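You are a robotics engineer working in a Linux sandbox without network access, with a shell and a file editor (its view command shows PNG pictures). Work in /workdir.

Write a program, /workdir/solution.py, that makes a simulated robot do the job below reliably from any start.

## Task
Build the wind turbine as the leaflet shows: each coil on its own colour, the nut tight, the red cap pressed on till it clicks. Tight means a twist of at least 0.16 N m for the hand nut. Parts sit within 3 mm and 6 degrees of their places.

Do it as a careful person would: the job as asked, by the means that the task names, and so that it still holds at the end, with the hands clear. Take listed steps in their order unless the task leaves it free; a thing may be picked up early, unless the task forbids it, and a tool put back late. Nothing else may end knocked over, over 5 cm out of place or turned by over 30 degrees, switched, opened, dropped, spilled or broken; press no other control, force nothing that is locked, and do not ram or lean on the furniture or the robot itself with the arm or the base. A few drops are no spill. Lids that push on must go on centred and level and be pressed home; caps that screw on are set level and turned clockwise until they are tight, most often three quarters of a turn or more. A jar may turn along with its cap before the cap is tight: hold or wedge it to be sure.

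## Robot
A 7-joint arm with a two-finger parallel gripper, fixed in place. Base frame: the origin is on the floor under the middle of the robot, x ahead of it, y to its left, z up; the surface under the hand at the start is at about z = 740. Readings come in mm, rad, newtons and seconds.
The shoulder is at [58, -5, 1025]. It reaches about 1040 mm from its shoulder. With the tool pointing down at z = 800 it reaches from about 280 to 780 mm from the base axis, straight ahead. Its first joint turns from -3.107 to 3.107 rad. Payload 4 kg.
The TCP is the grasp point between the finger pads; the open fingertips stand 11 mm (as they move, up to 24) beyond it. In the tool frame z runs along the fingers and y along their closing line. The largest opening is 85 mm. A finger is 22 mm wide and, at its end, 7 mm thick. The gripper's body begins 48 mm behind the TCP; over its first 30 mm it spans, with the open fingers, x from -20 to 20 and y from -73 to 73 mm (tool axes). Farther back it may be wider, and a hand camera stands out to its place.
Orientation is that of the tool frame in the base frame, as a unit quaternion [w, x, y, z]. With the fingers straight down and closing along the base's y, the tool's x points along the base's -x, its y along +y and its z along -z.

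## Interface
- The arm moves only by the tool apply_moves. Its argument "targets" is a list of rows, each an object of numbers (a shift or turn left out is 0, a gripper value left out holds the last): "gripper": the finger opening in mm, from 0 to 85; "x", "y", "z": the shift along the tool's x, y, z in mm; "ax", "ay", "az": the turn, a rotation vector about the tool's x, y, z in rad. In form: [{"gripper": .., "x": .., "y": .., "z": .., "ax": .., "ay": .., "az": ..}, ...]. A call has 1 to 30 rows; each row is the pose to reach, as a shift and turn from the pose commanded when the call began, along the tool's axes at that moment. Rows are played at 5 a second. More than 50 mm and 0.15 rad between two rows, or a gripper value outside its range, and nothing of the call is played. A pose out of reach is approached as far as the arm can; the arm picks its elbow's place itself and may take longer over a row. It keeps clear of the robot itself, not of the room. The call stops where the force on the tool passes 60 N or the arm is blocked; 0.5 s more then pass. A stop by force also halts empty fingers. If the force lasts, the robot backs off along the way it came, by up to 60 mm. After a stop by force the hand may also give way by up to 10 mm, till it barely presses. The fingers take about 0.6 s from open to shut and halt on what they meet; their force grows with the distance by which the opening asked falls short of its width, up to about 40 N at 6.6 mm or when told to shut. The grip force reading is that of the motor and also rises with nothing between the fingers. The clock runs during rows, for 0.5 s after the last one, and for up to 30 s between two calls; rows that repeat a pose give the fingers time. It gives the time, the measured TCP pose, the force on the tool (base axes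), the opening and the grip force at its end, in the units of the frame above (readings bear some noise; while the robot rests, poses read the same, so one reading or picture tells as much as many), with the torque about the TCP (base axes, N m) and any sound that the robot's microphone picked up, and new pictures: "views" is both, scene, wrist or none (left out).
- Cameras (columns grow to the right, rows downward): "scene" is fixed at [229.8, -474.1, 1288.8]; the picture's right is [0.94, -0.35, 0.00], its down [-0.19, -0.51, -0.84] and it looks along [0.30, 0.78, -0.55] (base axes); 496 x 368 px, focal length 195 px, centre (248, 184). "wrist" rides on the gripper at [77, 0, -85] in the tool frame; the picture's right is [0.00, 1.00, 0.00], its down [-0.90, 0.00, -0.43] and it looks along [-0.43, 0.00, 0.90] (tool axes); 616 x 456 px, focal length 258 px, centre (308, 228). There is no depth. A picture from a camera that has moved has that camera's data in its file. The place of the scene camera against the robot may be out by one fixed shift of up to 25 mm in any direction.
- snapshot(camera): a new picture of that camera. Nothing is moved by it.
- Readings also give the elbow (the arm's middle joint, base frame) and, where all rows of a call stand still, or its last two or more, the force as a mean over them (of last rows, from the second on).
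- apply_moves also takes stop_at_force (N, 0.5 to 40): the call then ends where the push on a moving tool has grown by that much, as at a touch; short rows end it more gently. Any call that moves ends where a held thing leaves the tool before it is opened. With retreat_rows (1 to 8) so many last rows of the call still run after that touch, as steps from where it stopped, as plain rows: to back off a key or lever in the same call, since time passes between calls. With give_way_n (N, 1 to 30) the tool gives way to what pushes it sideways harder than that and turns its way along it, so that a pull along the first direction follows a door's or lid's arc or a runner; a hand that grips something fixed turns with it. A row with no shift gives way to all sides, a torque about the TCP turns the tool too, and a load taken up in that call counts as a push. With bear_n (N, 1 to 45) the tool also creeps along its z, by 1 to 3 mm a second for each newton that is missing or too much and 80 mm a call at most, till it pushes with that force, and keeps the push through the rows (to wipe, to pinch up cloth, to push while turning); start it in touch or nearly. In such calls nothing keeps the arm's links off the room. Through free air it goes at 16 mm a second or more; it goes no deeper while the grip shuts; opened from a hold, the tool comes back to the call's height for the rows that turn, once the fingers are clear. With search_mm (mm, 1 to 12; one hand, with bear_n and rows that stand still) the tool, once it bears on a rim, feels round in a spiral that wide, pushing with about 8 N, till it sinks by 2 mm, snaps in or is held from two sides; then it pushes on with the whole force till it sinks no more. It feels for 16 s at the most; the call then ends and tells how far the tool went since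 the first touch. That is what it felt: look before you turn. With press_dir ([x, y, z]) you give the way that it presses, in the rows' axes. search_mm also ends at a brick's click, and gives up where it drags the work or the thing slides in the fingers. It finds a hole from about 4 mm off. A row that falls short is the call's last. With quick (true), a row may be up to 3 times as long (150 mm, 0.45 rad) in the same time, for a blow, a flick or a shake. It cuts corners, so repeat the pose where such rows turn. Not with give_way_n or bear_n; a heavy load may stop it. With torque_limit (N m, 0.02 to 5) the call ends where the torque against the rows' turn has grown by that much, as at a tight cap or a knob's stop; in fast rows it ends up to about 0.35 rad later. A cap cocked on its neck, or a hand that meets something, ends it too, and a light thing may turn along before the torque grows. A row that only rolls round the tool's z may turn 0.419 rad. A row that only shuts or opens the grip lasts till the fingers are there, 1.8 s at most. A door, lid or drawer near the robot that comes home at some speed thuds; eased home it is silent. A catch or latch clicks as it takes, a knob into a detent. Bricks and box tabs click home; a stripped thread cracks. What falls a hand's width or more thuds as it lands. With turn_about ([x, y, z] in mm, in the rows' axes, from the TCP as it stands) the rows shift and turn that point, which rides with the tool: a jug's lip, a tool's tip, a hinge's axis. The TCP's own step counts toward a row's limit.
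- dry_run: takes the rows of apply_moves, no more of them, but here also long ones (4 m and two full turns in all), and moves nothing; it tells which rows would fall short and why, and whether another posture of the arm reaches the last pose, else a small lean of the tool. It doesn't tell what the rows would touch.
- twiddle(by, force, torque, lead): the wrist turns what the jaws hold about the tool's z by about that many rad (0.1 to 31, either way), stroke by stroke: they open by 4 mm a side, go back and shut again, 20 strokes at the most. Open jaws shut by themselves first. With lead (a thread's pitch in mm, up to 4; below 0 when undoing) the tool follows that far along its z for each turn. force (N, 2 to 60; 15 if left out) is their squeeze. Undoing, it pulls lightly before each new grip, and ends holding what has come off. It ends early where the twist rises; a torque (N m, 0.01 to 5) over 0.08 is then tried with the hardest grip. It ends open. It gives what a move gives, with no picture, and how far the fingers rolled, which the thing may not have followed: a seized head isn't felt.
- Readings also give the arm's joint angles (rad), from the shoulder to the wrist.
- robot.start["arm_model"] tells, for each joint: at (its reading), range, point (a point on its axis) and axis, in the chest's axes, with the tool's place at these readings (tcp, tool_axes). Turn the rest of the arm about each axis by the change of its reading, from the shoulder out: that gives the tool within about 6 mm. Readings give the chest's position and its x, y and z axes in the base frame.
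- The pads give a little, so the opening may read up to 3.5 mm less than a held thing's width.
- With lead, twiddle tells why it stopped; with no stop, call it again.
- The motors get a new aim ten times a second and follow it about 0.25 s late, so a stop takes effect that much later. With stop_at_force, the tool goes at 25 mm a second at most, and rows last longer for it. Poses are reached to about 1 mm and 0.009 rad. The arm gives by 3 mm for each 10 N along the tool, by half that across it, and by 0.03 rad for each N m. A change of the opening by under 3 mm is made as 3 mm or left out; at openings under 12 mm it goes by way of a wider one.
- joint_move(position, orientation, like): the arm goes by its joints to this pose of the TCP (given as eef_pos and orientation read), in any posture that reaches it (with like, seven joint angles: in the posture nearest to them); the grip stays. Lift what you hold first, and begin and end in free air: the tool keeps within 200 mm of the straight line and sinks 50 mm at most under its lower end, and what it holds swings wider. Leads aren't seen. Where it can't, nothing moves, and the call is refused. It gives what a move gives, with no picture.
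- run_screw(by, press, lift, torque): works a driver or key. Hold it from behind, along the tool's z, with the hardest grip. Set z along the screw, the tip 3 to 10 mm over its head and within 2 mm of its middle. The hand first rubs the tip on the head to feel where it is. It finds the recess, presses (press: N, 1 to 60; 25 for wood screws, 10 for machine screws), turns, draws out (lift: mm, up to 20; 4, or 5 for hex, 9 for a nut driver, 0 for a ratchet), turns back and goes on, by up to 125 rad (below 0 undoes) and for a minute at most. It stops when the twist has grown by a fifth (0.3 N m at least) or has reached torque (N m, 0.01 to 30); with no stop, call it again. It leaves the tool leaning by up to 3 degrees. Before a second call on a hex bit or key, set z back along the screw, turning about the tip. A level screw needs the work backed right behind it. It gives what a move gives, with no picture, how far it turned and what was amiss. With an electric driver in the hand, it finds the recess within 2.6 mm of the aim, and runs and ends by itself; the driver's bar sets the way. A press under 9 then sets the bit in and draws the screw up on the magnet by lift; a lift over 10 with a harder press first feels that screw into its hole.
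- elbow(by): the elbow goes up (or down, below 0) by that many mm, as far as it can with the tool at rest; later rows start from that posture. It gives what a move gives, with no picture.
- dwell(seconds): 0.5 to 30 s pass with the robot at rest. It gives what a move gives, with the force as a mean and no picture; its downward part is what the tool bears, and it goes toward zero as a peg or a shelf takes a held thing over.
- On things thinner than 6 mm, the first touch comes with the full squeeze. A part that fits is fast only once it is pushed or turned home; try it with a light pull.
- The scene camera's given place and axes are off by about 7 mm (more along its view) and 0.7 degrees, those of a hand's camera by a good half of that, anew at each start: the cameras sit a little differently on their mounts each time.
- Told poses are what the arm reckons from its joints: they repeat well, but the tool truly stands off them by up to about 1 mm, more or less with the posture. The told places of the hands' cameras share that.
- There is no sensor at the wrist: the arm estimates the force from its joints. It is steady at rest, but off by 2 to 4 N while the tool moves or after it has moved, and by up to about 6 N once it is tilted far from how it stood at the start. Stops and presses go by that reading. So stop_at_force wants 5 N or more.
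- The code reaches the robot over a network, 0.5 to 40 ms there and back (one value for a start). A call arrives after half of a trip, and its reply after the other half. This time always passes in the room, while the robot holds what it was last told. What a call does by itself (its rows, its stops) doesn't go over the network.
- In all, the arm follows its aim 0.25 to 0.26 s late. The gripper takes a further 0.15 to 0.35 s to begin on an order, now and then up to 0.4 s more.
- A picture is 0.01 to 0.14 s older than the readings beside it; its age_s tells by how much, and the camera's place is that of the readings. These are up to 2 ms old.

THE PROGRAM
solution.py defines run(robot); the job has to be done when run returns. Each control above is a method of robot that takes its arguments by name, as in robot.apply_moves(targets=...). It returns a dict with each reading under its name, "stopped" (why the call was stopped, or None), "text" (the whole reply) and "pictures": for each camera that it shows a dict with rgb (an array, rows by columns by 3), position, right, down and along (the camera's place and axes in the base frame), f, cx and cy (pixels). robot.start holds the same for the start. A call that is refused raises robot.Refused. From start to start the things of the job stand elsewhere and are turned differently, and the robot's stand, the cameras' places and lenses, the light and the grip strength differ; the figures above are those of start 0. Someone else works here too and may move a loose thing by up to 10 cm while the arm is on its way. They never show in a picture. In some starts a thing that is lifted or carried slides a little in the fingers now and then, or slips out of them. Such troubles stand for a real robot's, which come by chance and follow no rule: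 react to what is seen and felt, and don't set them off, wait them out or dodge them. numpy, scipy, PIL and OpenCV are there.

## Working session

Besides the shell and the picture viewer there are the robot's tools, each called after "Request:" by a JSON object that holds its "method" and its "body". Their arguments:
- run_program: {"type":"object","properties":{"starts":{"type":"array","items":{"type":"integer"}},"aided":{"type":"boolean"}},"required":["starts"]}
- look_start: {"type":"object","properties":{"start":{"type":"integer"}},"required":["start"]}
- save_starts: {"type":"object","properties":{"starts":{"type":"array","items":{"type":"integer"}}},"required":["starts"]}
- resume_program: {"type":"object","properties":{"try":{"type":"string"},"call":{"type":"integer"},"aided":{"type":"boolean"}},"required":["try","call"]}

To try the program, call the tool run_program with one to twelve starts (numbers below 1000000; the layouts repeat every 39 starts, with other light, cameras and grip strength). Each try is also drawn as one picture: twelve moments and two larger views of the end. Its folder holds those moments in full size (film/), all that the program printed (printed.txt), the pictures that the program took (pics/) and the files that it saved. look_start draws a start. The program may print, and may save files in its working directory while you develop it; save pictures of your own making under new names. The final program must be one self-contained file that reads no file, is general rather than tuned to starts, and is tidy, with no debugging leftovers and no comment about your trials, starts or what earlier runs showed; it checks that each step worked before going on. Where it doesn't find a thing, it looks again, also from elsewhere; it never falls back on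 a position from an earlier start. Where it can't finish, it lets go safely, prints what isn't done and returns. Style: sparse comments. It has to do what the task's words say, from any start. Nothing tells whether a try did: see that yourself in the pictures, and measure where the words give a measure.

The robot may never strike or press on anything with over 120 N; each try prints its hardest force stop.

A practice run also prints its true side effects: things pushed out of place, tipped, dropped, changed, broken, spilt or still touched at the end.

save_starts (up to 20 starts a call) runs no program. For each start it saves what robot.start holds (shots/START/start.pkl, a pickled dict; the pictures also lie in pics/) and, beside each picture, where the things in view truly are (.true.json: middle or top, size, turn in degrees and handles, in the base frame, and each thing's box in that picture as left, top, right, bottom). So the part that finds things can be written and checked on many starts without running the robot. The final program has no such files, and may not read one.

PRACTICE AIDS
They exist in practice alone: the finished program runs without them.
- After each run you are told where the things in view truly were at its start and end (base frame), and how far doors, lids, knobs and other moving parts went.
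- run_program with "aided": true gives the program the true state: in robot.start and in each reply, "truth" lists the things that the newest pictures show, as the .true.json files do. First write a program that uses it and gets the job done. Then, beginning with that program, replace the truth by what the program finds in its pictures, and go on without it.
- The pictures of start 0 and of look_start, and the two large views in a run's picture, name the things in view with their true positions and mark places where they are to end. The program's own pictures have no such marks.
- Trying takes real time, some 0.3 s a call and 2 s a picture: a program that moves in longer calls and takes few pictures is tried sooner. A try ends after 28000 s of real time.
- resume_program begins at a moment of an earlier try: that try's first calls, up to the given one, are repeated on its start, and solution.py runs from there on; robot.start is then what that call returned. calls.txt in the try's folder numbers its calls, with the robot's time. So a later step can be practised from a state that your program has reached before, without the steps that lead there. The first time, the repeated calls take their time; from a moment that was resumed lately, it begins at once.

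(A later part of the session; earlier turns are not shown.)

```bash
cd /workdir && cat src/g_build.py src/z_debug.py
```

```text
# ---------------------------------------------------------------- building

PITCH, SWING = 1.25, 155 * DEG
SNUG, TIGHT = 0.25, 0.3  # N m
# How far over its seat a part may come to rest before it is screwed or pressed home.
STANDOFF = {"nut": 13.0, "cap": 5.0}
# Tries at a seat: a small turn, and whether to feel round for the hole.
TRIES = ((0, False), (0, True), (0, True), (2, True), (-2, True))


class Builder(Scout):
    def __init__(self, robot):
        super().__init__(robot)
        self.grasp, self.pinched, self.balks, self.faults = None, 0.0, [], {}
        # Pictures that make no sense can upset the fitting, too.
        self.mishaps = (Trouble, robot.Refused, ValueError, IndexError)

    def holding(self):
        return -3.5 < self.arm.opening - self.grasp.width < 2.5

    def pick(self, plan):
        arm, (part, grasp, tool, _) = self.arm, plan
        self.target, part.pose = part, tool @ inv(grasp.hold)
        self.travel(raised(tool, CRUISE), grasp.opening)
        views = [self.look()]
        self.sight(part, views, 6)
        arm.line(raised(part.pose @ grasp.hold, 30), rest=1, step=15)
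        self.sight(part, views + [self.look()], 1)
        tool = part.pose @ grasp.hold
        if not arm.line(tool, 4, stop_at_force=8):
            if arm.pose[2, 3] > tool[2, 3] + 2.5:
                arm.rise(CRUISE)
                raise Trouble(f"the fingers met something beside the {part.kind}")
            arm.rise(2.5)
            grasp = grasp._replace(hold=inv(part.pose) @ arm.aim)
        self.grasp = grasp
        arm.grip(grasp.width - 8)
        log("   grip", arm.opening, arm.reply["grip_force"], arm.force)  #dbg
        if not self.holding():
            arm.grip(grasp.opening)
            arm.rise(CRUISE)
            raise Trouble(f"the {part.kind} is not between the fingers")
        self.held, self.in_hand, self.pinched, self.balks = part, inv(grasp.hold), arm.opening, []
        view = self.picture()
        fit = refine([view], part.shape, part.pose, self.bench.besides(part), (1, 1, 0.5, 0, 0, 0.05))
        log("   taken", pose_error(inv(view.tool) @ fit.pose, self.in_hand), round(fit.quality, 2), fit.count)  #dbg
        if fit.quality > 0.45:
            self.in_hand = inv(view.tool) @ fit.pose
        if not arm.play(self.bench.lift(arm.aim, self.spheres(), part)):
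            raise Trouble(f"the {part.kind} did not come up")

    def check_hold(self, view):
        """Makes sure that the part is still held, and measures it anew if it has slid."""
        part = self.held
        if not self.holding():
            raise Trouble(f"the {part.kind} slipped out")
        axes = rot(UP * heading(view.tool)[0])

        def measure(span, turn, freedom):
            guess = search([view], part.shape, part.pose, (), span, turn, axes=axes[:, [2, 0, 1]])
            return better(*(refine([view], part.shape, pose, (), freedom, axes=axes) for pose in (part.pose, guess)))

        # One view can hardly tell a tilt or a shift from a slide, and it is the slide that weight favours.
        fit = measure((12, 0), 0, (0, 0.3, 1.5, 0, 0, 0))
        if part.shape.radius > 20:
            fit = better(fit, measure((12, 4), 12 * DEG, (1.5, 0.5, 1.5, 0.01, 0.04, 0.02)))
        change = inv(part.pose) @ fit.pose
        moved = max(np.linalg.norm(change[:3, 3]), 30 * np.linalg.norm(rotvec(change[:3, :3])))
        log("   hold", pose_error(inv(view.tool) @ fit.pose, self.in_hand), round(fit.quality, 2), fit.count, self.arm.opening, "SLID" * int(moved > 1 and fit.quality > 0.5))  #dbg
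        if moved > 1 and fit.quality > 0.5:
            part.pose, self.in_hand = fit.pose, inv(view.tool) @ fit.pose

    def goal(self, seat):
        return seat.pose @ inv(self.in_hand)

    def standoff(self, seat):
        """How far the held part's foot is over its seat."""
        pose = self.arm.pose @ self.in_hand
        return pose[2, 3] - seat.pose[2, 3] + 25 * max(tilt_of(inv(seat.pose) @ pose) - DEG, 0)

    def line_up(self, seat):
        """Measures the part in the hand, and the stack below it."""
        self.check_hold(self.watch_stack() if seat.parent else self.look())
        if seat.parent and tilt_of(self.grasp.hold @ self.in_hand) > 6 * DEG:
            raise Trouble(f"the {seat.kind} has tilted in the fingers")
        if seat.parent and abs(self.arm.opening - self.pinched) > 1.5:
            raise Trouble(f"the {seat.kind} is no longer square between the pads")

    def insert(self, seat):
        """Lowers the held part into a seat, trying again where it meets a rim."""
        arm, entry, limit = self.arm, self.bench.entry_height(seat), STANDOFF.get(seat.kind, 4.0)
        height = entry - 6
        if self.balks and not seat.parent:
            # A part that stops short of the table in two places has turned in the fingers.
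            limit = 20.0
        for turn, feel in TRIES if seat.parent else TRIES[:1]:
            self.line_up(seat)
            checkpoint(self, "over the seat of " + seat.kind)  #dbg
            goal = seat.pose @ flat([0, 0, 0], turn * DEG) @ inv(self.in_hand)
            goal = shifted(goal, INJECT(seat, turn, feel))  #dbg
            arm.line(raised(goal, height))
            arm.line(raised(goal, -0.5), 2.5 if height < 50 else 4, stop_at_force=8)
            if feel and self.standoff(seat) > limit:
                arm.bear(8, search_mm=3.5)
                arm.line(raised(arm.aim, -self.standoff(seat) - 0.5), 3, stop_at_force=8)
            log("   down", round(self.standoff(seat), 2), arm.force, pose_error(arm.pose, goal))  #dbg
            self.check_hold(self.picture())
            if self.standoff(seat) < limit:
                return
            height = min(self.standoff(seat) + 6, entry - 6)
            arm.rise(height + 6 - self.standoff(seat), step=5)
        if not seat.parent:
            self.balks.append(seat.pose[:3, 3])
        raise Trouble(f"the {seat.kind} did not go down")

    def place(self, seat):
        arm, part, entry = self.arm, self.held, self.bench.entry_height(seat)
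        self.travel(raised(self.goal(seat), entry))
        try:
            self.insert(seat)
        except Trouble:
            arm.rise(max(entry - self.standoff(seat), 0), step=5, stop_at_force=25)
            raise
        self.faults.pop(part.kind, None)
        if seat.parent and part.kind == "nut":
            self.screw(self.standoff(seat))
        if seat.parent and part.kind == "cap":
            self.press()
        arm.grip(self.grasp.width + 8)
        part.pose, self.held = seat.pose, None
        arm.line(backed(arm.aim) if seat.on_shaft else raised(arm.aim, 50), 15)
        views = [self.look()]
        if not (self.seated(seat, views, part)
                or seat.parent and self.track(views, 8) and self.seated(seat, views, part)):
            self.bench.things.remove(part)
            raise Trouble(f"the {part.kind} is not in its place")
        if seat.parent:
            self.bench.add_to_stack(part)
        # A part that is laid on its side may roll.
        self.stale |= part.slant > 0.3

    def screw(self, left):
        """Runs the nut down in long strokes, then tightens it."""
        arm, width, lead, stops = self.arm, self.grasp.width, PITCH / (2 * np.pi), 0
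        home, self.faults["nut"] = arm.aim[:3, 3] - UP * left, "the nut did not come tight"

        def centre():
            arm.grip(width + 9)
            arm.line(frame(home + UP * max(left, 0), attitude(heading(arm.aim)[0])))

        for _ in range(18):
            by = arm.turn + SWING
            angle, done = arm.roll(by, width - 8, lead * by, torque_limit=SNUG)
            left, stops = left - lead * angle, 0 if done else stops + 1
            log("   left", left)  #dbg
            if left < (-1.0 if done else 2.5) or stops == 3:
                break
            if not done:
                left -= lead * arm.roll(-np.clip(angle, 0, 0.6), width - 8)[0]
                centre()
            arm.roll(arm.turn - SWING, width + 9)
        checkpoint(self, "run down")  #dbg
        for _ in range(16):
            arm.settle(arm.robot.twiddle(by=4, lead=PITCH, torque=TIGHT, force=20))
            log(arm.reply["text"].split("chest axes")[1][55:].replace("\n", " | "), arm.reply["wrist_torque"], arm.pose[:3, 3])  #dbg
            if "rose to the torque" in (arm.reply["stopped"] or ""):
                del self.faults["nut"]
                return
            left -= lead * 4
            centre()

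    def press(self):
        """Presses the cap home, with the fingertips on its top if the grip alone does not do it."""
        arm = self.arm
        if "snap" not in arm.heard:
            arm.bear(18)
        if "snap" not in arm.heard:
            arm.grip(self.grasp.width + 8)
            arm.rise(32, step=10)
            arm.grip(0)
            arm.line(raised(arm.aim, -22), 2.5, stop_at_force=8)
            arm.bear(45)
            if "snap" not in arm.heard:
                arm.rise(-54 * GIVE, step=2)
                arm.rise(54 * GIVE)
            arm.rise(8)
        if "snap" not in arm.heard:
            self.faults["cap"] = "the cap was not heard to click"

    def shove(self, tool, shift, opening):
        """Slides the stack over the table, by the foot of its shaft or by its rim."""
        arm, bench = self.arm, self.bench
        log("PULL", shift)  #dbg
        before = bench.things[0].at
        self.travel(backed(tool), 30)
        self.watch_stack()
        if self.stale:
            raise Trouble("something has been moved")
        tool = shifted(tool, bench.things[0].at - before)
        if arm.line(tool, 5, stop_at_force=8):
            arm.grip(opening)
            arm.line(shifted(tool, shift + UP), 4, stop_at_force=30)
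            log("   pulled", arm.opening, arm.force, arm.reply["wrist_torque"])  #dbg
            bench.move_stack(frame((arm.pose - tool)[:3, 3] * [1, 1, 0]))
            arm.rise(-1)
            arm.grip(30)
        arm.line(backed(arm.aim), 15)
        if not self.track([self.from_above()], 8):
            raise Trouble("the base is not where it was slid to")

    def advance(self, seats):
        plan, self.arm.heard = self.bench.next_plan(seats), ""
        if isinstance(plan, Shove):
            return self.shove(*plan)
        if plan.seat.parent and plan.part.kind.endswith("disc"):
            # The disc will hide the stack.
            self.travel(raised(plan.seat.pose @ plan.grasp.hold, self.bench.entry_height(plan.seat)), 85)
            self.watch_stack()
        self.pick(plan)
        self.place(plan.seat)

    def free_hand(self):
        """Sets a part that is still held down on the table."""
        if self.held and self.holding():
            seats, tools, costs = self.bench.rate_places(
                self.bench.free_seats(self.held), inv(self.in_hand), self.grasp, self.held)
            costs += 0.1 * rows_between(to_state(self.arm.aim), to_state(tools))
            costs += [100 * sum(gap(seat.pose[:3, 3], p) < 50 for p in self.balks) for seat in seats]
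            if not np.isfinite(costs.min()):
                raise Trouble(f"there is no room to set the {self.held.kind} down")
            self.place(seats[costs.argmin()])
        elif self.held:
            self.bench.things.remove(self.held)
            self.held = None

    def take_stock(self):
        """Surveys the table; parts that are not on it may be in their seats, or have fallen."""
        bench, near = self.bench, (self.target.at if self.target else SHOULDER)
        chart = self.survey()
        for seat in bench.open_seats():
            if bench.missing(bench.things)[seat.kind] and self.seated(seat, chart.best_views(seat.pose[:3, 3])):
                bench.add_to_stack(Thing(seat.kind, seat.pose))
        self.hunt(chart, near)
        bench.set_clutter(*chart.clutter(bench.things))
        self.stale = False

    def build(self):
        """Works through the leaflet; gives up after several rounds in a row that add no part."""
        bench, setbacks, best, reason = self.bench, 0, 0, None
        if resumed(self):  #dbg
            bench, self.unfold = self.bench, lambda: None  #dbg
        self.unfold()
        while setbacks < 14:
            try:
                self.free_hand()
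                if self.stale:
                    self.take_stock()
                seats = bench.open_seats()
                if not seats or seats[0].kind == "cap" and "nut" in self.faults:
                    return
                checkpoint(self, "before " + seats[0].kind)  #dbg
                if seats[0].kind == STOP_AT: return  #dbg
                self.advance(seats)
            except self.mishaps as trouble:
                log("TROUBLE", trouble, "" if isinstance(trouble, Trouble) else "Error " + __import__("traceback").format_exc())  #dbg
                self.stale, reason = True, trouble
                self.back_off()
            setbacks, best = (0, len(bench.stack())) if len(bench.stack()) > best else (setbacks + 1, best)
        self.faults["work"] = f"stopped, since {reason}" if reason else "stopped without headway"

    def finish(self):
        """Lets go, and takes the hand clear of everything."""
        arm = self.arm
        with suppress(*self.mishaps):
            self.free_hand()
        try:
            if self.held:
                self.held.pose = arm.pose @ self.in_hand
                arm.rise(self.bench.table - self.held.bottom, step=4, stop_at_force=8)
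                arm.grip(self.grasp.width + 8)
                self.held = None
                arm.line(backed(arm.aim), 15)
            self.travel(frame([380, 0, self.bench.table + 330], attitude(0, 0)))
        except self.mishaps as trouble:
            self.faults["hand"] = f"the hand is not parked, since {trouble}"


def run(robot):
    builder = Builder(robot)
    builder.build()
    builder.finish()
    left = [f"{n} x {kind}" for kind, n in builder.bench.missing(builder.bench.stack()).items() if n]
    if left:
        builder.faults["parts"] = "not built in: " + ", ".join(left)
    print("Not done: " + "; ".join(builder.faults.values()) if builder.faults else "The turbine is built.")


# ---- development tail
import glob, os, pickle, time
from PIL import Image
np.set_printoptions(suppress=True, precision=2, linewidth=220)
_T0 = time.time()
_CALLS = [0, 0.0]
STOP_AT = None
FITS, HUES = [], []
INJECT = lambda seat, turn, feel: np.zeros(3)


def log(*a):
    with open("log.txt", "a") as f:
        print(f"[{_CALLS[0]} {_CALLS[1]:.0f}s {time.time() - _T0:.0f}r]", *a, file=f)


def pose_error(a, b):
    return np.r_[a[:3, 3] - b[:3, 3], rotvec(a[:3, :3] @ b[:3, :3].T) / DEG].round(2).tolist()


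class Spy:
    def __init__(self, robot):
        self._r, self.start, self.last = robot, robot.start, robot.start

    def __getattr__(self, name):
        f = getattr(self._r, name)
        if not callable(f) or isinstance(f, type):
            return f

        def call(**k):
            _CALLS[0] += 1
            r = self.last = f(**k)
            _CALLS[1] = r.get("clock", _CALLS[1])
            with open("replies.txt", "a") as o:
                print(_CALLS[0], name, {a: (len(b) if a == "targets" else b) for a, b in k.items()}, r["text"].replace("\n", " | "), file=o)
            return r
        return call


def dump(b):
    T = b.bench.things
    return dict(things=[(t.kind, t.pose.copy(), t.built) for t in T], table=b.bench.table, clutter=None if b.bench.clutter is None else b.bench.clutter.data.astype(np.float32),
                bare=np.packbits(b.bench.edge > 0), mount=b.mount, gains=b.gains, aim=b.arm.aim, bias=b.arm.bias, calls=_CALLS[0],
                held=None if b.held is None else (T.index(b.held), b.in_hand, tuple(b.grasp)))


def restore(b, d):
    b.bench = Bench(d["table"])
    for k, p, built in d["things"]:
        t = Thing(k, p); t.built = built; b.bench.things.append(t)
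    b.bench.clutter = cKDTree(d["clutter"]); b.bench.ever_bare = np.unpackbits(d["bare"]).reshape(CELLS) > 0
    b.bench.edge = distance_transform_edt(b.bench.ever_bare) * CELL; b.target = None
    b.mount, b.gains, b.calibrated, b.stale = d["mount"], d["gains"], True, False
    b.arm.aim, b.arm.bias = d["aim"], d["bias"]
    if d["held"]:
        b.held, b.in_hand, b.grasp = b.bench.things[d["held"][0]], d["held"][1], Grasp(*d["held"][2])
        b.pinched = b.grasp.width - 0.4


def _key(r):
    return "/workdir/states/%.1f_%.0f_%.0f_%.0f.pkl" % (r["clock"], *r["eef_pos"])


def checkpoint(b, what):
    log("CHECKPOINT", what)
    pickle.dump(dump(b), open(_key(b.arm.robot.last), "wb"))
    if not os.path.exists("first.pkl"):
        pickle.dump(dump(b), open("first.pkl", "wb"))


def keep(b, view, picture):
    d = dict(picture={k: v for k, v in picture.items() if k != "rgb"}, opening=view.opening, mount=b.mount, gains=b.gains,
             things=[(t.kind, t.pose.copy(), t.built) for t in b.bench.things], truth=b.arm.reply.get("truth"),
             held=None if b.held is None else (b.bench.things.index(b.held), b.in_hand),
             png=cv2.imencode(".png", picture["rgb"])[1])
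    pickle.dump(d, open("view%04d.pkl" % _CALLS[0], "wb"))


def resumed(b):
    r = b.arm.robot.start
    if r["clock"] < 1:
        return False
    files = glob.glob("/workdir/states/*.pkl")
    f = min(files, key=lambda f: np.abs(np.array(list(map(float, os.path.basename(f)[:-4].split("_")))) - [r["clock"], *r["eef_pos"]]).sum())
    d = pickle.load(open(f, "rb"))
    restore(b, d); _CALLS[0] = d["calls"]
    log("resumed from", f, r["clock"], r["eef_pos"])
    return True


_run = run


def run(robot):
    try:
        _run(Spy(robot))
    except BaseException:
        import traceback
        log(traceback.format_exc())
        raise
    finally:
        import resource
        log("rss MB", resource.getrusage(resource.RUSAGE_SELF).ru_maxrss // 1024, "cpu", round(time.process_time()))
```

```bash
cd /workdir && ls runs/051_start1052 | head -30; tail -60 runs/051_start1052/log.txt | cut -c1-260
```

```text
calls.txt
film
film.png
first.pkl
log.txt
pics
printed.txt
replies.txt
solution.py
view0005.pkl
view0007.pkl
view0009.pkl
view0011.pkl
view0014.pkl
view0016.pkl
view0018.pkl
view0020.pkl
view0022.pkl
view0024.pkl
view0026.pkl
view0028.pkl
view0030.pkl
view0034.pkl
view0037.pkl
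view0039.pkl
view0041.pkl
view0044.pkl
view0047.pkl
view0050.pkl
view0053.pkl
[555 1154s 1399r]    pic [0.39, 0.06, -0.21, 0.05, 0.06, 0.12] q [ 0.2  0.5 -0.1  1.2  0.   1.4  1.4] F [-0.1 -0.7 -1.4]
[555 1154s 1399r]    track cover disc [-0.13, -0.18, 0.17, 0.0, 0.0, 0.0] 1.0 66
[555 1154s 1399r]    hold [0.0, -0.04, -0.14, 0.0, -0.0, 0.0] 0.78 44 30.9 
[555 1154s 1399r] CHECKPOINT over the seat of nut
[557 1157s 1408r] SHORT stopped in row 6: the force on the tool changed by as much as was asked; the commanded pose now lies on the row's line, as far along as the tool got
[558 1161s 1450r] SHORT stopped in row 6: it sank and bears again, or is held from two sides; the commanded pose is now the measured one
[558 1161s 1450r]    bear 8 {'search_mm': 3.5} [570.61  96.26 993.58] [ 0.  -1.7 -0.4] topped in row 6: it sank and bears again, or is held from two sides; the commanded pose is now the measured one
[560 1163s 1467r] SHORT stopped in row 3: the force on the tool changed by as much as was asked; the commanded pose now lies on the row's line, as far along as the tool got
[560 1163s 1467r]    down 7.64 [-0.8 -1.9 -0.9] [-0.98, -1.63, 7.63, -0.33, -0.24, 0.49]
[561 1164s 1474r]    pic [0.27, -0.05, -0.07, 0.11, -0.04, -0.12] q [ 0.1  0.5 -0.1  1.3  0.   1.3  1.4] F [-0.8 -1.9 -1.2]
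[561 1164s 1474r]    hold [-0.0, 0.02, -0.63, -0.0, 0.0, 0.0] 0.47 44 30.9 
[562 1166s 1488r] SHORT stopped in row 4: the torque grew by the amount asked; the commanded pose is now the measured one
[562 1166s 1488r]    roll 4.12 False 0.22 [570.49  96.24 993.36] [ 0.1 -0.3  0.9] [0.14, -0.09, 0.27] 30.9 [ 0.25  0.54  0.11  1.3  -0.06  1.3   1.24]
[562 1166s 1488r]    left 7.523925651685484
[563 1166s 1497r]    roll -0.22 True -0.22 [570.69  96.24 993.46] [-0.1 -0.2 -0.3] [0.14, -0.05, 0.23] 30.9 [ 0.22  0.54  0.06  1.3  -0.03  1.3   1.44]
[566 1170s 1502r]    roll -1.29 True -1.3 [570.59  95.34 993.86] [-1.4 -0.6  0.1] [0.15, -0.28, 0.15] 40.3 [-0.3   0.73 -0.98  1.27  0.59  1.44  2.27]
[567 1177s 1564r]    roll 5.41 True 5.42 [571.59  97.04 992.06] [ 0.1  1.5 -1.9] [0.37, -0.18, 0.18] 30.9 [ 0.8   0.81  1.31  1.32 -0.78  1.56 -2.12]
[567 1177s 1564r]    left 6.489596444359128
[568 1183s 1571r]    roll -5.41 True -5.42 [571.19  96.04 992.86] [-2.  -1.  -0.6] [0.17, -0.37, 0.1] 39.7 [-0.37  0.84 -1.23  1.27  0.78  1.53  2.15]
[569 1189s 1619r] SHORT stopped in row 13: the torque grew by the amount asked; the commanded pose is now the measured one
[569 1189s 1619r]    roll 5.42 False 3.82 [570.79  96.84 991.26] [-1.3  1.1  0.2] [-0.11, -0.14, 0.25] 31.3 [ 0.58  0.6   0.71  1.32 -0.39  1.36 -0.8 ]
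[569 1189s 1619r]    left 5.728960627713127
[570 1190s 1629r]    roll -0.6 True -0.6 [570.79  96.84 991.46] [-0.8  0.1 -0.4] [0.1, -0.18, 0.15] 31.3 [ 0.3   0.55  0.2   1.3  -0.1   1.31 -0.42]
[573 1196s 1634r]    roll -3.21 True -3.22 [570.59  95.34 991.86] [-0.5 -1.6 -1.3] [0.29, -0.19, 0.09] 39.9 [-0.39  0.9  -1.34  1.27  0.87  1.58  2.09]
[574 1199s 1658r] SHORT stopped in row 8: the torque grew by the amount asked; the commanded pose is now the measured one
[574 1199s 1658r]    roll 5.41 False 2.03 [570.59  96.14 991.06] [-0.5  0.2 -0.5] [-0.01, -0.06, 0.29] 30.9 [ 0.33  0.55  0.25  1.3  -0.14  1.31  0.79]
[574 1199s 1658r]    left 5.445559124578407
[575 1200s 1668r]    roll -0.6 True -0.61 [570.79  96.04 991.26] [-1.3 -0.6  0.8] [0.38, -0.13, 0.18] 30.9 [ 0.03  0.56 -0.27  1.29  0.14  1.31  1.18]
[578 1204s 1674r]    roll -1.42 True -1.42 [570.79  95.24 991.26] [-0.2 -1.8  0. ] [0.31, 0.05, 0.03] 39.7 [-0.4   0.94 -1.42  1.27  0.93  1.63  2.05]
[579 1210s 1714r] SHORT stopped in row 10: the torque grew by the amount asked; the commanded pose is now the measured one
[579 1210s 1714r]    roll 5.41 False 2.5 [571.39  96.74 990.36] [-0.5  0.5 -0.3] [0.05, -0.19, 0.09] 31.3 [ 0.4   0.56  0.38  1.31 -0.21  1.31  0.37]
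[579 1210s 1714r]    left 5.069591926681582
[579 1210s 1714r] CHECKPOINT run down
[580 1230s 1812r] ingers rolled: 3.997 | strokes: 3 [0.22, -0.03, 0.05] [570.89  96.74 989.46]
[583 1253s 1907r] ingers rolled: 3.997 | strokes: 3 [-0.01, -0.14, 0.0] [570.99  96.74 989.46]
[586 1276s 2003r] ingers rolled: 3.997 | strokes: 3 [0.02, -0.08, 0.23] [571.09  96.84 989.06]
[589 1297s 2095r] ingers rolled: 3.997 | strokes: 2 [0.23, -0.16, 0.04] [570.79  96.54 987.46]
[592 1330s 2229r] ingers rolled: 3.997 | strokes: 3 [0.24, -0.28, 0.14] [570.79  96.74 986.56]
[595 1352s 2330r] ingers rolled: 3.997 | strokes: 3 [0.29, -0.3, 0.05] [570.89  96.74 985.56]
[598 1370s 2405r] SHORT the twist at the wrist rose to the torque asked for
[598 1370s 2405r] ingers rolled: 1.169 | strokes: 3 | stopped: the twist at the wrist rose to the torque asked for [0.14, 0.03, -0.03] [571.19  96.34 985.06]
[601 1373s 2407r]    pic [0.55, 0.48, 0.12, -0.02, -0.03, 0.0] q [ 0.6  0.6  0.8  1.2 -0.4  1.5 -2.9] F [ 0.7  0.  -1.5]
[601 1373s 2407r]    placed nut [0.41, -0.5, 0.32, 0.0, 0.0, 0.0] 0.8 56
[601 1373s 2407r] CHECKPOINT before cap
[601 1373s 2407r] plan cap 0 8.6 [0, 0]
[602 1374s 2417r] TROUBLE there is no free way for the arm 
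[603 1402s 2437r] TROUBLE there is no free way for the arm 
[603 1402s 2446r] TROUBLE there is no free way for the arm 
[603 1402s 2455r] TROUBLE there is no free way for the arm 
[603 1402s 2463r] TROUBLE there is no free way for the arm 
[603 1402s 2472r] TROUBLE there is no free way for the arm 
[603 1402s 2480r] TROUBLE there is no free way for the arm 
[603 1402s 2489r] TROUBLE there is no free way for the arm 
[603 1402s 2498r] TROUBLE there is no free way for the arm 
[603 1402s 2506r] TROUBLE there is no free way for the arm 
[603 1402s 2515r] TROUBLE there is no free way for the arm 
[603 1402s 2524r] TROUBLE there is no free way for the arm 
[603 1402s 2533r] TROUBLE there is no free way for the arm 
[603 1402s 2542r] TROUBLE there is no free way for the arm 
[603 1402s 2552r] rss MB 404 cpu 439
```

```bash
cd /workdir && cat src/a_geom.py; tail -8 runs/051_start1052/replies.txt | cut -c1-700; cat lib.py
```

```text
"""Builds the wind turbine kit in the leaflet's twelve steps, guided by the wrist camera."""
import copy
import itertools
from collections import namedtuple
from contextlib import suppress
from functools import lru_cache

import cv2
import numpy as np
from numpy.linalg import inv
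from scipy.ndimage import distance_transform_edt
from scipy.optimize import least_squares
from scipy.spatial import cKDTree
from scipy.spatial.transform import Rotation

DEG = np.pi / 180
UP = np.array([0.0, 0.0, 1.0])


class Trouble(Exception):
    """A step did not work; it may be tried again."""


# ---------------------------------------------------------------- geometry

def wrap(a, period=2 * np.pi):
    return (a + period / 2) % period - period / 2


def polar(r, a, z=0.0):
    return np.stack(np.broadcast_arrays(r * np.cos(a), r * np.sin(a), z), -1)


def unit(v):
    return v / (np.linalg.norm(v, axis=-1, keepdims=True) + 1e-12)


def rot(vector):
    return Rotation.from_rotvec(vector).as_matrix()


def rotvec(matrix):
    return Rotation.from_matrix(matrix).as_rotvec()


def frame(p, R=np.eye(3)):
    T = np.eye(4)
    T[:3, :3], T[:3, 3] = R, p
    return T


def flat(p, yaw=0.0):
    return frame(p, rot(UP * yaw))


def carry(T, points):
    return points @ T[:3, :3].T + T[:3, 3]


def shifted(T, d):
    return frame(T[:3, 3] + d, T[:3, :3])


def raised(poses, by):
    return poses + np.outer([0, 0, by, 0], [0, 0, 0, 1])


def yaw_of(T):
    return np.arctan2(-T[0, 1], T[1, 1])


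def tilt_of(T):
    return np.arccos(np.clip(T[2, 2], -1, 1))


def steps(start, goal, length, angle):
    """Evenly spaced poses that lead straight to the goal."""
    d, turn = goal[:3, 3] - start[:3, 3], rotvec(goal[:3, :3] @ start[:3, :3].T)
    n = int(max(np.linalg.norm(d) / length, np.linalg.norm(turn) / angle)) + 1
    return [frame(start[:3, 3] + d * t, rot(turn * t) @ start[:3, :3]) for t in np.arange(1, n + 1) / n]


def gap(a, b):
    return float(np.hypot(a[0] - b[0], a[1] - b[1]))


def attitude(yaw, lean=0.0):
    """Tool axes: the camera's side points along yaw, and the hand leans over to that side."""
    yaw, lean = np.broadcast_arrays(yaw, lean)
    x = polar(np.cos(lean), yaw, -np.sin(lean))
    y = polar(1.0, yaw - np.pi / 2)
    return np.stack([x, y, np.cross(x, y)], -1)


def heading(T):
    """Yaw and lean of a tool pose."""
    return np.arctan2(T[..., 0, 1], -T[..., 1, 1]), np.arctan2(-T[..., 2, 0], -T[..., 2, 2])


# ---------------------------------------------------------------- arm and hand

SHOULDER = np.array([60.0, 0.0, 1025.0])
UPPER_ARM, FOREARM, HAND_LENGTH = 420.8, 314.3, 309.5
LENS = frame([77.0, 0.0, -84.3], rot([0, -0.4446, 0]) @ rot(UP * np.pi / 2))


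def azimuth(p):
    return np.arctan2(p[..., 1], p[..., 0] - SHOULDER[0])


def posture(p, R):
    """Elbow-up joint angles, their least room to a limit (rad), the elbow and the wrist."""
    x, z = R[..., 0], R[..., 2]
    wrist = p - HAND_LENGTH * z
    az, w = azimuth(wrist), wrist - SHOULDER
    fold = ((w ** 2).sum(-1) - UPPER_ARM ** 2 - FOREARM ** 2) / (2 * UPPER_ARM * FOREARM)
    q4 = np.arccos(np.clip(fold, -1, 1))
    q2 = (np.arctan2(np.hypot(w[..., 0], w[..., 1]), w[..., 2])
          - np.arctan2(FOREARM * np.sin(q4), UPPER_ARM + FOREARM * np.cos(q4)))
    fore = polar(np.sin(q2 + q4), az, np.cos(q2 + q4))
    under = polar(np.cos(q2 + q4), az, -np.sin(q2 + q4))
    along = (z * fore).sum(-1)
    q6 = np.arccos(np.clip(along, -1, 1))
    q5 = np.arctan2((z * polar(1.0, az - np.pi / 2)).sum(-1), (z * under).sum(-1))
    x0 = unit(fore - along[..., None] * z)
    q7 = np.arctan2((np.cross(x, x0) * z).sum(-1), (x0 * x).sum(-1))
    room = np.min([q4 - 0.3, 2.45 - q4, q6 - 0.3, 2.0 - q6, 2.2 - abs(q5), 2.92 - abs(q7)], 0)
    elbow = SHOULDER + UPPER_ARM * polar(np.sin(q2), az, np.cos(q2))
    return np.stack([az, q2, 0 * az, q4, q5, q6, q7], -1), room, elbow, wrist


def tip_length(opening):
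    """How far the fingertips stand beyond the TCP; they swing out as they close."""
    return 11 + 0.93 * (np.sqrt(57.15 ** 2 - (opening / 2 - 5) ** 2) - 43.1)


def hand_boxes(opening):
    """The gripper as boxes (low corner, high corner) in the tool frame; the two pads come first."""
    y, z = opening / 2, tip_length(opening)
    finger = [([-11, y, z - 10], [11, y + 8, z]), ([-11, y, z - 38], [11, y + 13, z - 10]),
              ([-14, y, z - 56], [14, y + 29, z - 38]), ([-20, 0, -96], [20, max(66, y + 31), z - 52])]
    boxes = []
    for lo, hi in finger:
        boxes += [(lo, hi), ([lo[0], -hi[1], lo[2]], [hi[0], -lo[1], hi[2]])]
    return np.array(boxes, float)


def box_spheres(lo, hi, radius):
    axes = [np.linspace(a + radius, b - radius, int((b - a) / radius / 1.4 + 0.6))
            if b - a > 2 * radius else [(a + b) / 2] for a, b in zip(lo, hi)]
    return [(*c, radius * 1.22) for c in itertools.product(*axes)]


@lru_cache
def hand_spheres(opening):
    """The hand with its camera, its boxes and the wrist, as spheres (x, y, z, radius)."""
    spheres = []
    for (lo, hi), radius in zip(hand_boxes(opening), (4, 4, 6.5, 6.5, 9, 9, 11, 11)):
        spheres += box_spheres(lo, hi, radius)
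    spheres += box_spheres([-53, -18, -129], [-30, 18, -89], 7)
    spheres += box_spheres([58, -15, -124], [99, 15, -88], 10)
    spheres += box_spheres([37, -46, -172], [88, 46, -144], 13)
    spheres += [(48, 0, -122, 10)] + [(0, 0, z, 40) for z in range(-115, -250, -20)]
    spheres += [(0, 0, z, 52) for z in (-265, -290, -315)]
    return np.array(spheres)


596 apply_moves {'targets': 3} clock: 1353.9 | eef_pos: [571.3, 97.1, 985.5] | orientation: [-0.001, 0.728, -0.686, -0.002] | ft_force: [-1.7, -0.4, -1.3] | mean force: [-1.8, -0.41, -1.3] | wrist_torque: [0.3, -0.28, 0.05] | grip_width: 39.7 | grip_force: 0.0 | joint angles: [0.438, 0.565, 0.442, 1.321, -0.243, 1.309, -1.506] | elbow: [269.0, 91.0, 1379.2] | joints allow a turn about the tool's z of: [2.094, -5.411] | chest position: [-0.1, 0.0, 1024.7] | chest axes: [[1.0, 0.0, 0.0], [0.0, 1.0, 0.0], [0.0, 0.0, 1.0]]
597 apply_moves {'targets': 1} clock: 1354.7 | eef_pos: [570.6, 96.8, 985.9] | orientation: [0.004, 0.728, -0.686, 0.002] | ft_force: [0.5, 0.0, -2.2] | wrist_torque: [0.1, 0.01, -0.01] | grip_width: 39.7 | grip_force: 0.1 | joint angles: [0.447, 0.565, 0.445, 1.321, -0.232, 1.311, -1.513] | elbow: [268.2, 92.9, 1378.9] | joints allow a turn about the tool's z of: [2.094, -5.411] | chest position: [-0.1, 0.0, 1024.7] | chest axes: [[1.0, 0.0, 0.0], [0.0, 1.0, 0.0], [0.0, 0.0, 1.0]]
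598 twiddle {'by': 4, 'lead': 1.25, 'torque': 0.3, 'force': 20} clock: 1369.6 | eef_pos: [571.6, 96.7, 985.0] | orientation: [-0.002, -0.043, 0.999, -0.001] | ft_force: [-0.6, -0.4, -1.8] | mean force: [-0.69, -0.3, -1.71] | wrist_torque: [0.14, 0.03, -0.03] | grip_width: 46.4 | grip_force: 0.1 | joint angles: [0.63, 0.634, 0.808, 1.328, -0.449, 1.368, -2.889] | elbow: [268.8, 143.0, 1361.0] | chest position: [-0.1, 0.0, 1024.7] | chest axes: [[1.0, 0.0, 0.0], [0.0, 1.0, 0.0], [0.0, 0.0, 1.0]] | fingers rolled: 1.169 | strokes: 3 | stopped: the twist at the wrist rose to the torque asked for
599 apply_moves {'targets': 3} clock: 1371.1 | eef_pos: [571.6, 96.7, 985.0] | orientation: [-0.002, -0.043, 0.999, -0.001] | ft_force: [-0.6, -0.5, -1.8] | mean force: [-0.62, -0.45, -1.84] | wrist_torque: [0.15, 0.03, -0.04] | grip_width: 39.3 | grip_force: 0.1 | joint angles: [0.63, 0.634, 0.808, 1.328, -0.449, 1.368, -2.889] | elbow: [268.8, 143.0, 1361.0] | joints allow a turn about the tool's z of: [0.524, -6.283] | chest position: [-0.1, 0.0, 1024.7] | chest axes: [[1.0, 0.0, 0.0], [0.0, 1.0, 0.0], [0.0, 0.0, 1.0]]
600 apply_moves {'targets': 3} clock: 1372.2 | eef_pos: [572.0, 96.6, 1027.6] | orientation: [-0.001, -0.043, 0.999, -0.001] | ft_force: [1.1, -0.2, -1.6] | wrist_torque: [0.06, 0.29, 0.06] | grip_width: 39.3 | grip_force: 0.0 | joint angles: [0.621, 0.606, 0.819, 1.229, -0.428, 1.482, -2.915] | elbow: [262.0, 134.9, 1368.0] | joints allow a turn about the tool's z of: [0.524, -6.283] | chest position: [-0.1, 0.0, 1024.7] | chest axes: [[1.0, 0.0, 0.0], [0.0, 1.0, 0.0], [0.0, 0.0, 1.0]]
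601 apply_moves {'targets': 1, 'views': 'wrist'} clock: 1373.0 | eef_pos: [572.1, 96.7, 1027.1] | orientation: [-0.002, -0.043, 0.999, -0.001] | ft_force: [0.7, 0.0, -1.5] | mean force: [0.7, -0.06, -1.57] | wrist_torque: [0.02, 0.24, 0.09] | grip_width: 39.3 | grip_force: 0.0 | joint angles: [0.621, 0.606, 0.819, 1.229, -0.428, 1.482, -2.915] | elbow: [261.9, 135.9, 1367.9] | joints allow a turn about the tool's z of: [0.524, -6.283] | chest position: [-0.1, 0.0, 1024.7] | chest axes: [[1.0, 0.0, 0.0], [0.0, 1.0, 0.0], [0.0, 0.0, 1.0]]
602 elbow {'by': 200} clock: 1374.2 | eef_pos: [572.1, 96.7, 1027.3] | orientation: [-0.001, -0.043, 0.999, -0.001] | ft_force: [0.3, 0.6, -0.9] | wrist_torque: [-0.05, 0.07, 0.15] | grip_width: 39.3 | grip_force: 0.0 | joint angles: [0.564, 0.579, 0.695, 1.227, -0.358, 1.459, -2.967] | elbow: [260.7, 119.0, 1375.0] | out of reach, approached as far as the arm can: row 1 | chest position: [-0.1, 0.0, 1024.7] | chest axes: [[1.0, 0.0, 0.0], [0.0, 1.0, 0.0], [0.0, 0.0, 1.0]]
603 joint_move {'position': [571.3875664809249, 96.5520961407209, 1027.1806488141021], 'orientation': [-0.0009353230379284007, -0.043262470412803226, 0.9990628887586028, -0.0009100164348574381], 'like': [0.18751874859569242, 0.5256825403529152, 0.0, 1.2123080729184197, 0.0015533566798894534, 1.405715074742131, 3.0403690470889715]} clock: 1401.9 | eef_pos: [571.6, 96.4, 1026.8] | orientation: [-0.002, -0.041, 0.999, -0.001] | ft_force: [-0.2, -0.8, 0.0] | wrist_torque: [0.2, 0.08, 0.16] | grip_width: 39.3 | grip_force: 0.0 | joint angles: [0.145, 0.531, -0.072, 1.208, 0.038, 1.408, 3.011] | elbow: [271.0, 25.0, 1387.9] | chest position: [-0.1, 0.0, 1024.7] | chest axes: [[1.0, 0.0, 0.0], [0.0
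import pickle,sys,time,os,glob
exec(''.join(open(f'/workdir/src/{n}.py').read()+'\n' for n in ('a_geom','b_parts','c_vision','c2_survey','c3_stray','d_arm','e_plan','f_scout','g_build','z_debug')))
def log(*a): print(*a)
class Dummy: pass
def load_state(f):
    b=Builder.__new__(Builder); b.arm=Dummy(); b.held=None; restore(b,pickle.load(open(f,'rb'))); return b
def load_view(run,n):
    d=pickle.load(open(f'/workdir/runs/{run}/view{n:04d}.pkl','rb'))
    p=dict(d['picture'],rgb=cv2.imdecode(d['png'],1)); v=View(p,d['opening'],d['mount'],d['gains']); v.raw=p['rgb']
    T=[]
    for k,P,bu in d['things']:
        t=Thing(k,P); t.built=bu; T.append(t)
    return v,T,d
def overlay(v,things,others=None,box=None,k=2):
    im=cv2.resize(v.raw,None,fx=k,fy=k,interpolation=cv2.INTER_CUBIC)
    for t in things:
        pts,_,_,_=v.edges(t.shape,t.pose,[o for o in (others or things) if o is not t])
        for u in (v.project(carry(t.pose,pts))+.5)*k-.5: cv2.circle(im,tuple((u*16).astype(int).tolist()),12,(0,255,0),-1,cv2.LINE_AA,4)
    if box: im=im[box[1]*k:box[3]*k,box[0]*k:box[2]*k]
    return im
def show(ims,cols=2,name='v/a.png'):
    h=max(i.shape[0] for i in ims); w=max(i.shape[1] for i in ims)
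    ims=[np.pad(i,((0,h-i.shape[0]),(0,w-i.shape[1]),(0,0))) for i in ims]
    while len(ims)%cols: ims.append(ims[0]*0)
    Image.fromarray(np.vstack([np.hstack(ims[i:i+cols]) for i in range(0,len(ims),cols)])).save('/workdir/'+name)
def state_at(run,call):
    import re
    line=[l for l in open(f'/workdir/runs/{run}/replies.txt') if l.startswith(f'{call} ')][0]
    c=float(re.search(r'clock: ([\d.]+)',line)[1]); p=eval(re.search(r'eef_pos: (\[.*?\])',line)[1])
    return load_state('/workdir/states/%.1f_%.0f_%.0f_%.0f.pkl'%(c,*p))
```

```bash
cd /workdir && cat src/b_parts.py
```

```text
# ---------------------------------------------------------------- the kit (mm, z up from a part's foot)

BORE, SEAT_CIRCLE, INNER_PEGS, OUTER_PEGS = 5.35, 56.0, 22.0, 76.0
BASE_TOP, SHAFT_TOP = 18.0, 247.0
SCOOP_ARC, SCOOP_HEIGHT = 27.0, 60.0
COLOURS = ("yellow", "blue", "red")
FALLEN = 20 * DEG
THIRDS = np.arange(3) * 120 * DEG
CHANNELS = {"light": (0.3, 0.55, 0.15), "red": (1, -1, 0), "yellow": (0, 1, -1), "blue": (-1, 0, 1),
            "teal": (-1, 0.85, 0), "warm": (1, 0, -1)}
CHANNEL_INDEX = {name: i for i, name in enumerate(CHANNELS)}


class Shape:
    """A part as upright cylinders, and as edge points with the contrast to expect across them.

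    An edge's sign is 1 where its channel is stronger inside, -1 where it is weaker and 0 for any contrast.
    """

    def __init__(self, radius, height, period=None, open_side=-np.inf):
        self.radius, self.height, self.period, self.open_side = radius, height, period, open_side
        self.solids, self.rims, self.flanks = np.zeros((0, 5)), np.zeros((0, 12)), np.zeros((0, 7))
        self.fallen = self

    def solid(self, r, z0, z1, at=(0, 0)):
        self.solids = np.vstack([self.solids, [at[0], at[1], r, z0, z1]])

    def rim(self, r, z, channel, sign, at=(0, 0), count=None, arc=(0, 360), outline=False, facing=0):
        count = count or int(np.clip(2.2 * r, 10, 90))
        a = (arc[0] + (arc[1] - arc[0]) * (np.arange(count) + 0.5) / count) * DEG
        tags = np.tile([CHANNEL_INDEX[channel], sign, outline], (count, 1))
        outward = polar(1.0 - abs(facing), a, facing)
        rows = np.c_[polar(r, a, z) + [at[0], at[1], 0], polar(1.0, a + np.pi / 2), outward, tags]
        self.rims = np.vstack([self.rims, rows])

    def flank(self, r, heights, channel, sign, at=(0, 0), slope=0.0):
        for z in heights:
            self.flanks = np.vstack([self.flanks, [at[0], at[1], z, r, slope, CHANNEL_INDEX[channel], sign]])

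    def two_faced(self):
        """Gives the shape a twin, for when it has fallen over, with its top's edges on the underside as well."""
        self.fallen = twin = copy.copy(self)
        under = self.rims[self.rims[:, 11] == 0] * [1, 1, -1, 1, 1, 1, 1, 1, -1, 1, 1, 1]
        under[:, 2] += self.height
        twin.rims = np.vstack([self.rims, under])
        return twin

    def spheres(self):
        """A rough hull, as rows of x, y, z and radius."""
        if self.period == 2 * np.pi:
            rings = [polar(SCOOP_ARC, np.linspace(0, np.pi, 9), z) for z in np.linspace(6, 62, 7)]
        else:
            top = min(self.height, 16) - 5
            rings = [polar(r, np.arange(0, 6.28, 12 / max(r, 12)), z)
                     for r in np.arange(self.radius - 6, 0, -12) for z in (5, top)]
        points = np.vstack(rings)
        return np.c_[points, np.full(len(points), 6.5)]

    def edges(self, eye):
        """Points, normals of their planes through the eye (outward) and tags (channel, sign, outline)."""
        points, outward = self.rims[:, :3], self.rims[:, 6:9]
        normals = unit(np.cross(self.rims[:, 3:6], points - eye))
        normals *= np.sign((normals * outward).sum(1))[:, None]
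        # What is marked on a face is lost when that is seen from the side.
        ok = (abs(unit(points - eye)[:, 2]) > 0.3) | (np.hypot(*points[:, :2].T) > 0.9 * self.radius)
        ok |= self.rims[:, 11] > 0
        found = [(points[ok], normals[ok], self.rims[ok, 9:])]
        centre, r, slope = self.flanks[:, :3], self.flanks[:, 3], self.flanks[:, 4]
        to_eye = eye - centre
        cosine = (r - np.tan(slope) * to_eye[:, 2]) / (np.hypot(to_eye[:, 0], to_eye[:, 1]) + 1e-9)
        for side in (-1, 1):
            a = np.arctan2(to_eye[:, 1], to_eye[:, 0]) + side * np.arccos(np.clip(cosine, -1, 1))
            points = centre + polar(r, a)
            ok = (abs(cosine) < 1) & (points[:, 1] > self.open_side)
            found.append((points[ok], polar(np.cos(slope), a, np.sin(slope))[ok],
                          np.c_[self.flanks[:, 5:], np.ones(len(r))][ok]))
        return [np.concatenate(column) for column in zip(*found)]


def seat_offset(k):
    """Coil seat k of the base; the base's x points to a yellow seat."""
    return polar(SEAT_CIRCLE, k * 60 * DEG, BASE_TOP)


def base_shape():
    shape = Shape(85, SHAFT_TOP, np.pi)
    shape.thickness = BASE_TOP
    shape.solid(85, 0, BASE_TOP)
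    shape.solid(12, 0, 28)
    shape.solid(5, 0, SHAFT_TOP)
    for k in range(6):
        shape.solid(4, 0, 32, seat_offset(k))
        shape.rim(23.15, BASE_TOP, COLOURS[k % 3], 1, seat_offset(k), 30)
    return shape


def coil_shape(colour):
    shape = Shape(18, 16)
    shape.solid(18, 0, 16)
    shape.rim(18, 16, colour, 1)
    shape.rim(5.3, 16, "light", -1, count=16)
    twin = shape.two_faced()
    twin.flank(17.3, (4, 6, 8, 10, 12), "warm", 1)
    for z, facing in ((2, 1), (14, -1)) if colour != "red" else ():
        twin.rim(17.7, z, colour, 1, facing=facing)
    return shape


def bearing_shape():
    shape = Shape(15, 12)
    shape.solid(15, 0, 12)
    shape.rim(12.2, 12, "light", -1, count=32)
    shape.rim(8.3, 12, "light", 1, count=24)
    twin = shape.two_faced()
    twin.flank(15, (2, 4, 6, 8, 10), "light", 0)
    for z in (0.3, 11.7):
        twin.rim(14.9, z, "light", 0, outline=True, count=44)
    return shape


def bush_shape():
    shape = Shape(11, 12)
    shape.solid(10.8, 0.8, 11.7)
    shape.rim(10.7, 11.6, "yellow", 1, outline=True, count=32)
    shape.rim(10.7, 1.0, "yellow", 1, outline=True, count=32)
    shape.flank(10.8, (3, 6, 9), "yellow", 1)
    shape.rim(5.35, 11.3, "light", -1, count=20)
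    shape.two_faced()
    return shape


def nut_shape():
    shape = Shape(15.5, 14)
    shape.solid(15.7, 2.8, 11.2)
    shape.solid(12, 0, 13.3)
    shape.rim(15.7, 11.2, "light", -1, outline=True, count=44)
    shape.rim(15.7, 2.8, "light", -1, outline=True, count=44)
    shape.flank(15.7, (4, 7, 10), "light", -1)
    shape.rim(4.24, 13, "light", -1, count=14)
    shape.two_faced()
    return shape


def cap_shape():
    shape = Shape(11, 22)
    shape.solid(11, 0, 9)
    shape.solid(7, 9, 18)
    shape.rim(10.9, 0.2, "red", 1, outline=True, count=32)
    shape.rim(4.2, 0, "light", -1, count=16)
    shape.flank(11, (2, 4, 6), "red", 1)
    for a in np.arange(2, 80, 2) * DEG:
        shape.flank(11 * np.cos(a), [7.8 + 14 * np.sin(a)], "red", 1, slope=np.arctan(11 / 14 * np.tan(a)))
    return shape


def disc_shape(thickness, channel, sign, pegs=None, holes=False):
    shape = Shape(85, thickness + 18, 120 * DEG)
    shape.thickness, shape.pegs = thickness, pegs
    shape.solid(85, 0, thickness)
    shape.solid(13, 0, shape.height)
    shape.rim(BORE, shape.height, "light", -1, count=20)
    for a in THIRDS:
        if holes:
            shape.rim(3.75, thickness, "light", -1, polar(OUTER_PEGS, a), 16)
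        if pegs is not None:
            for r in (INNER_PEGS, OUTER_PEGS):
                shape.solid(3, 0, thickness + 10, polar(r, a + pegs))
    if holes:
        shape.rim(84.7, thickness - 0.2, channel, sign)
    else:
        shape.rim(84.8, thickness - 0.3, channel, sign, outline=True, count=60)
        shape.rim(84.8, 0.3, channel, sign, outline=True, count=60)
        for k in range(12):
            shape.rim(7.6, thickness, "light", 1, polar(SEAT_CIRCLE, (15 + 30 * k) * DEG), 12)
    return shape


def scoop_shape():
    """Its x runs from the plain post to the post with the pin; the wall bulges towards y."""
    shape = Shape(34, 70, 2 * np.pi, open_side=-7)
    for a in np.linspace(12, 168, 32) * DEG:
        shape.solid(1.8, 0, SCOOP_HEIGHT, polar(26.85, a))
    for z in (0.1, SCOOP_HEIGHT - 0.1):
        shape.rim(28.3, z, "teal", 1, count=30, arc=(15, 165), outline=True)
        shape.rim(25.4, z, "teal", -1, count=30, arc=(15, 165), outline=True)
    heights = np.linspace(4, 56, 12)
    shape.flank(28.3, heights, "teal", 1)
    for x in (-SCOOP_ARC, SCOOP_ARC):
        shape.solid(6.3, 0, SCOOP_HEIGHT, (x, 0))
        shape.flank(6.3, heights, "teal", 1, (x, 0))
        for z in (0.3, SCOOP_HEIGHT - 0.5):
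            shape.rim(6.2, z, "teal", 1, (x, 0), 18, outline=True)
    shape.solid(3, 0, 70, (SCOOP_ARC, 0))
    return shape


SHAPES = {"base": base_shape(), "bearing": bearing_shape(), "bush": bush_shape(), "nut": nut_shape(),
          "cap": cap_shape(), "scoop": scoop_shape(),
          "magnet disc": disc_shape(8, "light", -1, pegs=0.0),
          "pegged disc": disc_shape(5, "light", 1, pegs=60 * DEG, holes=True),
          "cover disc": disc_shape(5, "warm", 1, holes=True),
          **{colour + " coil": coil_shape(colour) for colour in COLOURS}}
KIT = {**dict.fromkeys(SHAPES, 1), "bearing": 2, "scoop": 6, **{colour + " coil": 2 for colour in COLOURS}}


class Thing:
    def __init__(self, kind, pose):
        self.kind, self.shape, self.pose = kind, SHAPES[kind], pose
        self.built = False

    @property
    def at(self):
        return self.pose[:3, 3]

    @property
    def slant(self):
        return np.hypot(*self.pose[:2, 2])

    @property
    def middle(self):
        return carry(self.pose, UP * self.shape.height / 2)

    @property
    def bottom(self):
        return self.cylinders()[:, 3].min()

    def cylinders(self):
        """Upright cylinders that enclose it, as rows of x, y, radius, bottom and top in the base frame."""
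        solids = self.shape.solids
        foot, top = (carry(self.pose, solids[:, [0, 1, k]]) for k in (3, 4))
        run, rise = self.slant * (solids[:, 4] - solids[:, 3]) / 2, self.slant * solids[:, 2]
        return np.c_[(foot + top)[:, :2] / 2, solids[:, 2] + run,
                     np.minimum(foot, top)[:, 2] - rise, np.maximum(foot, top)[:, 2] + rise]
```

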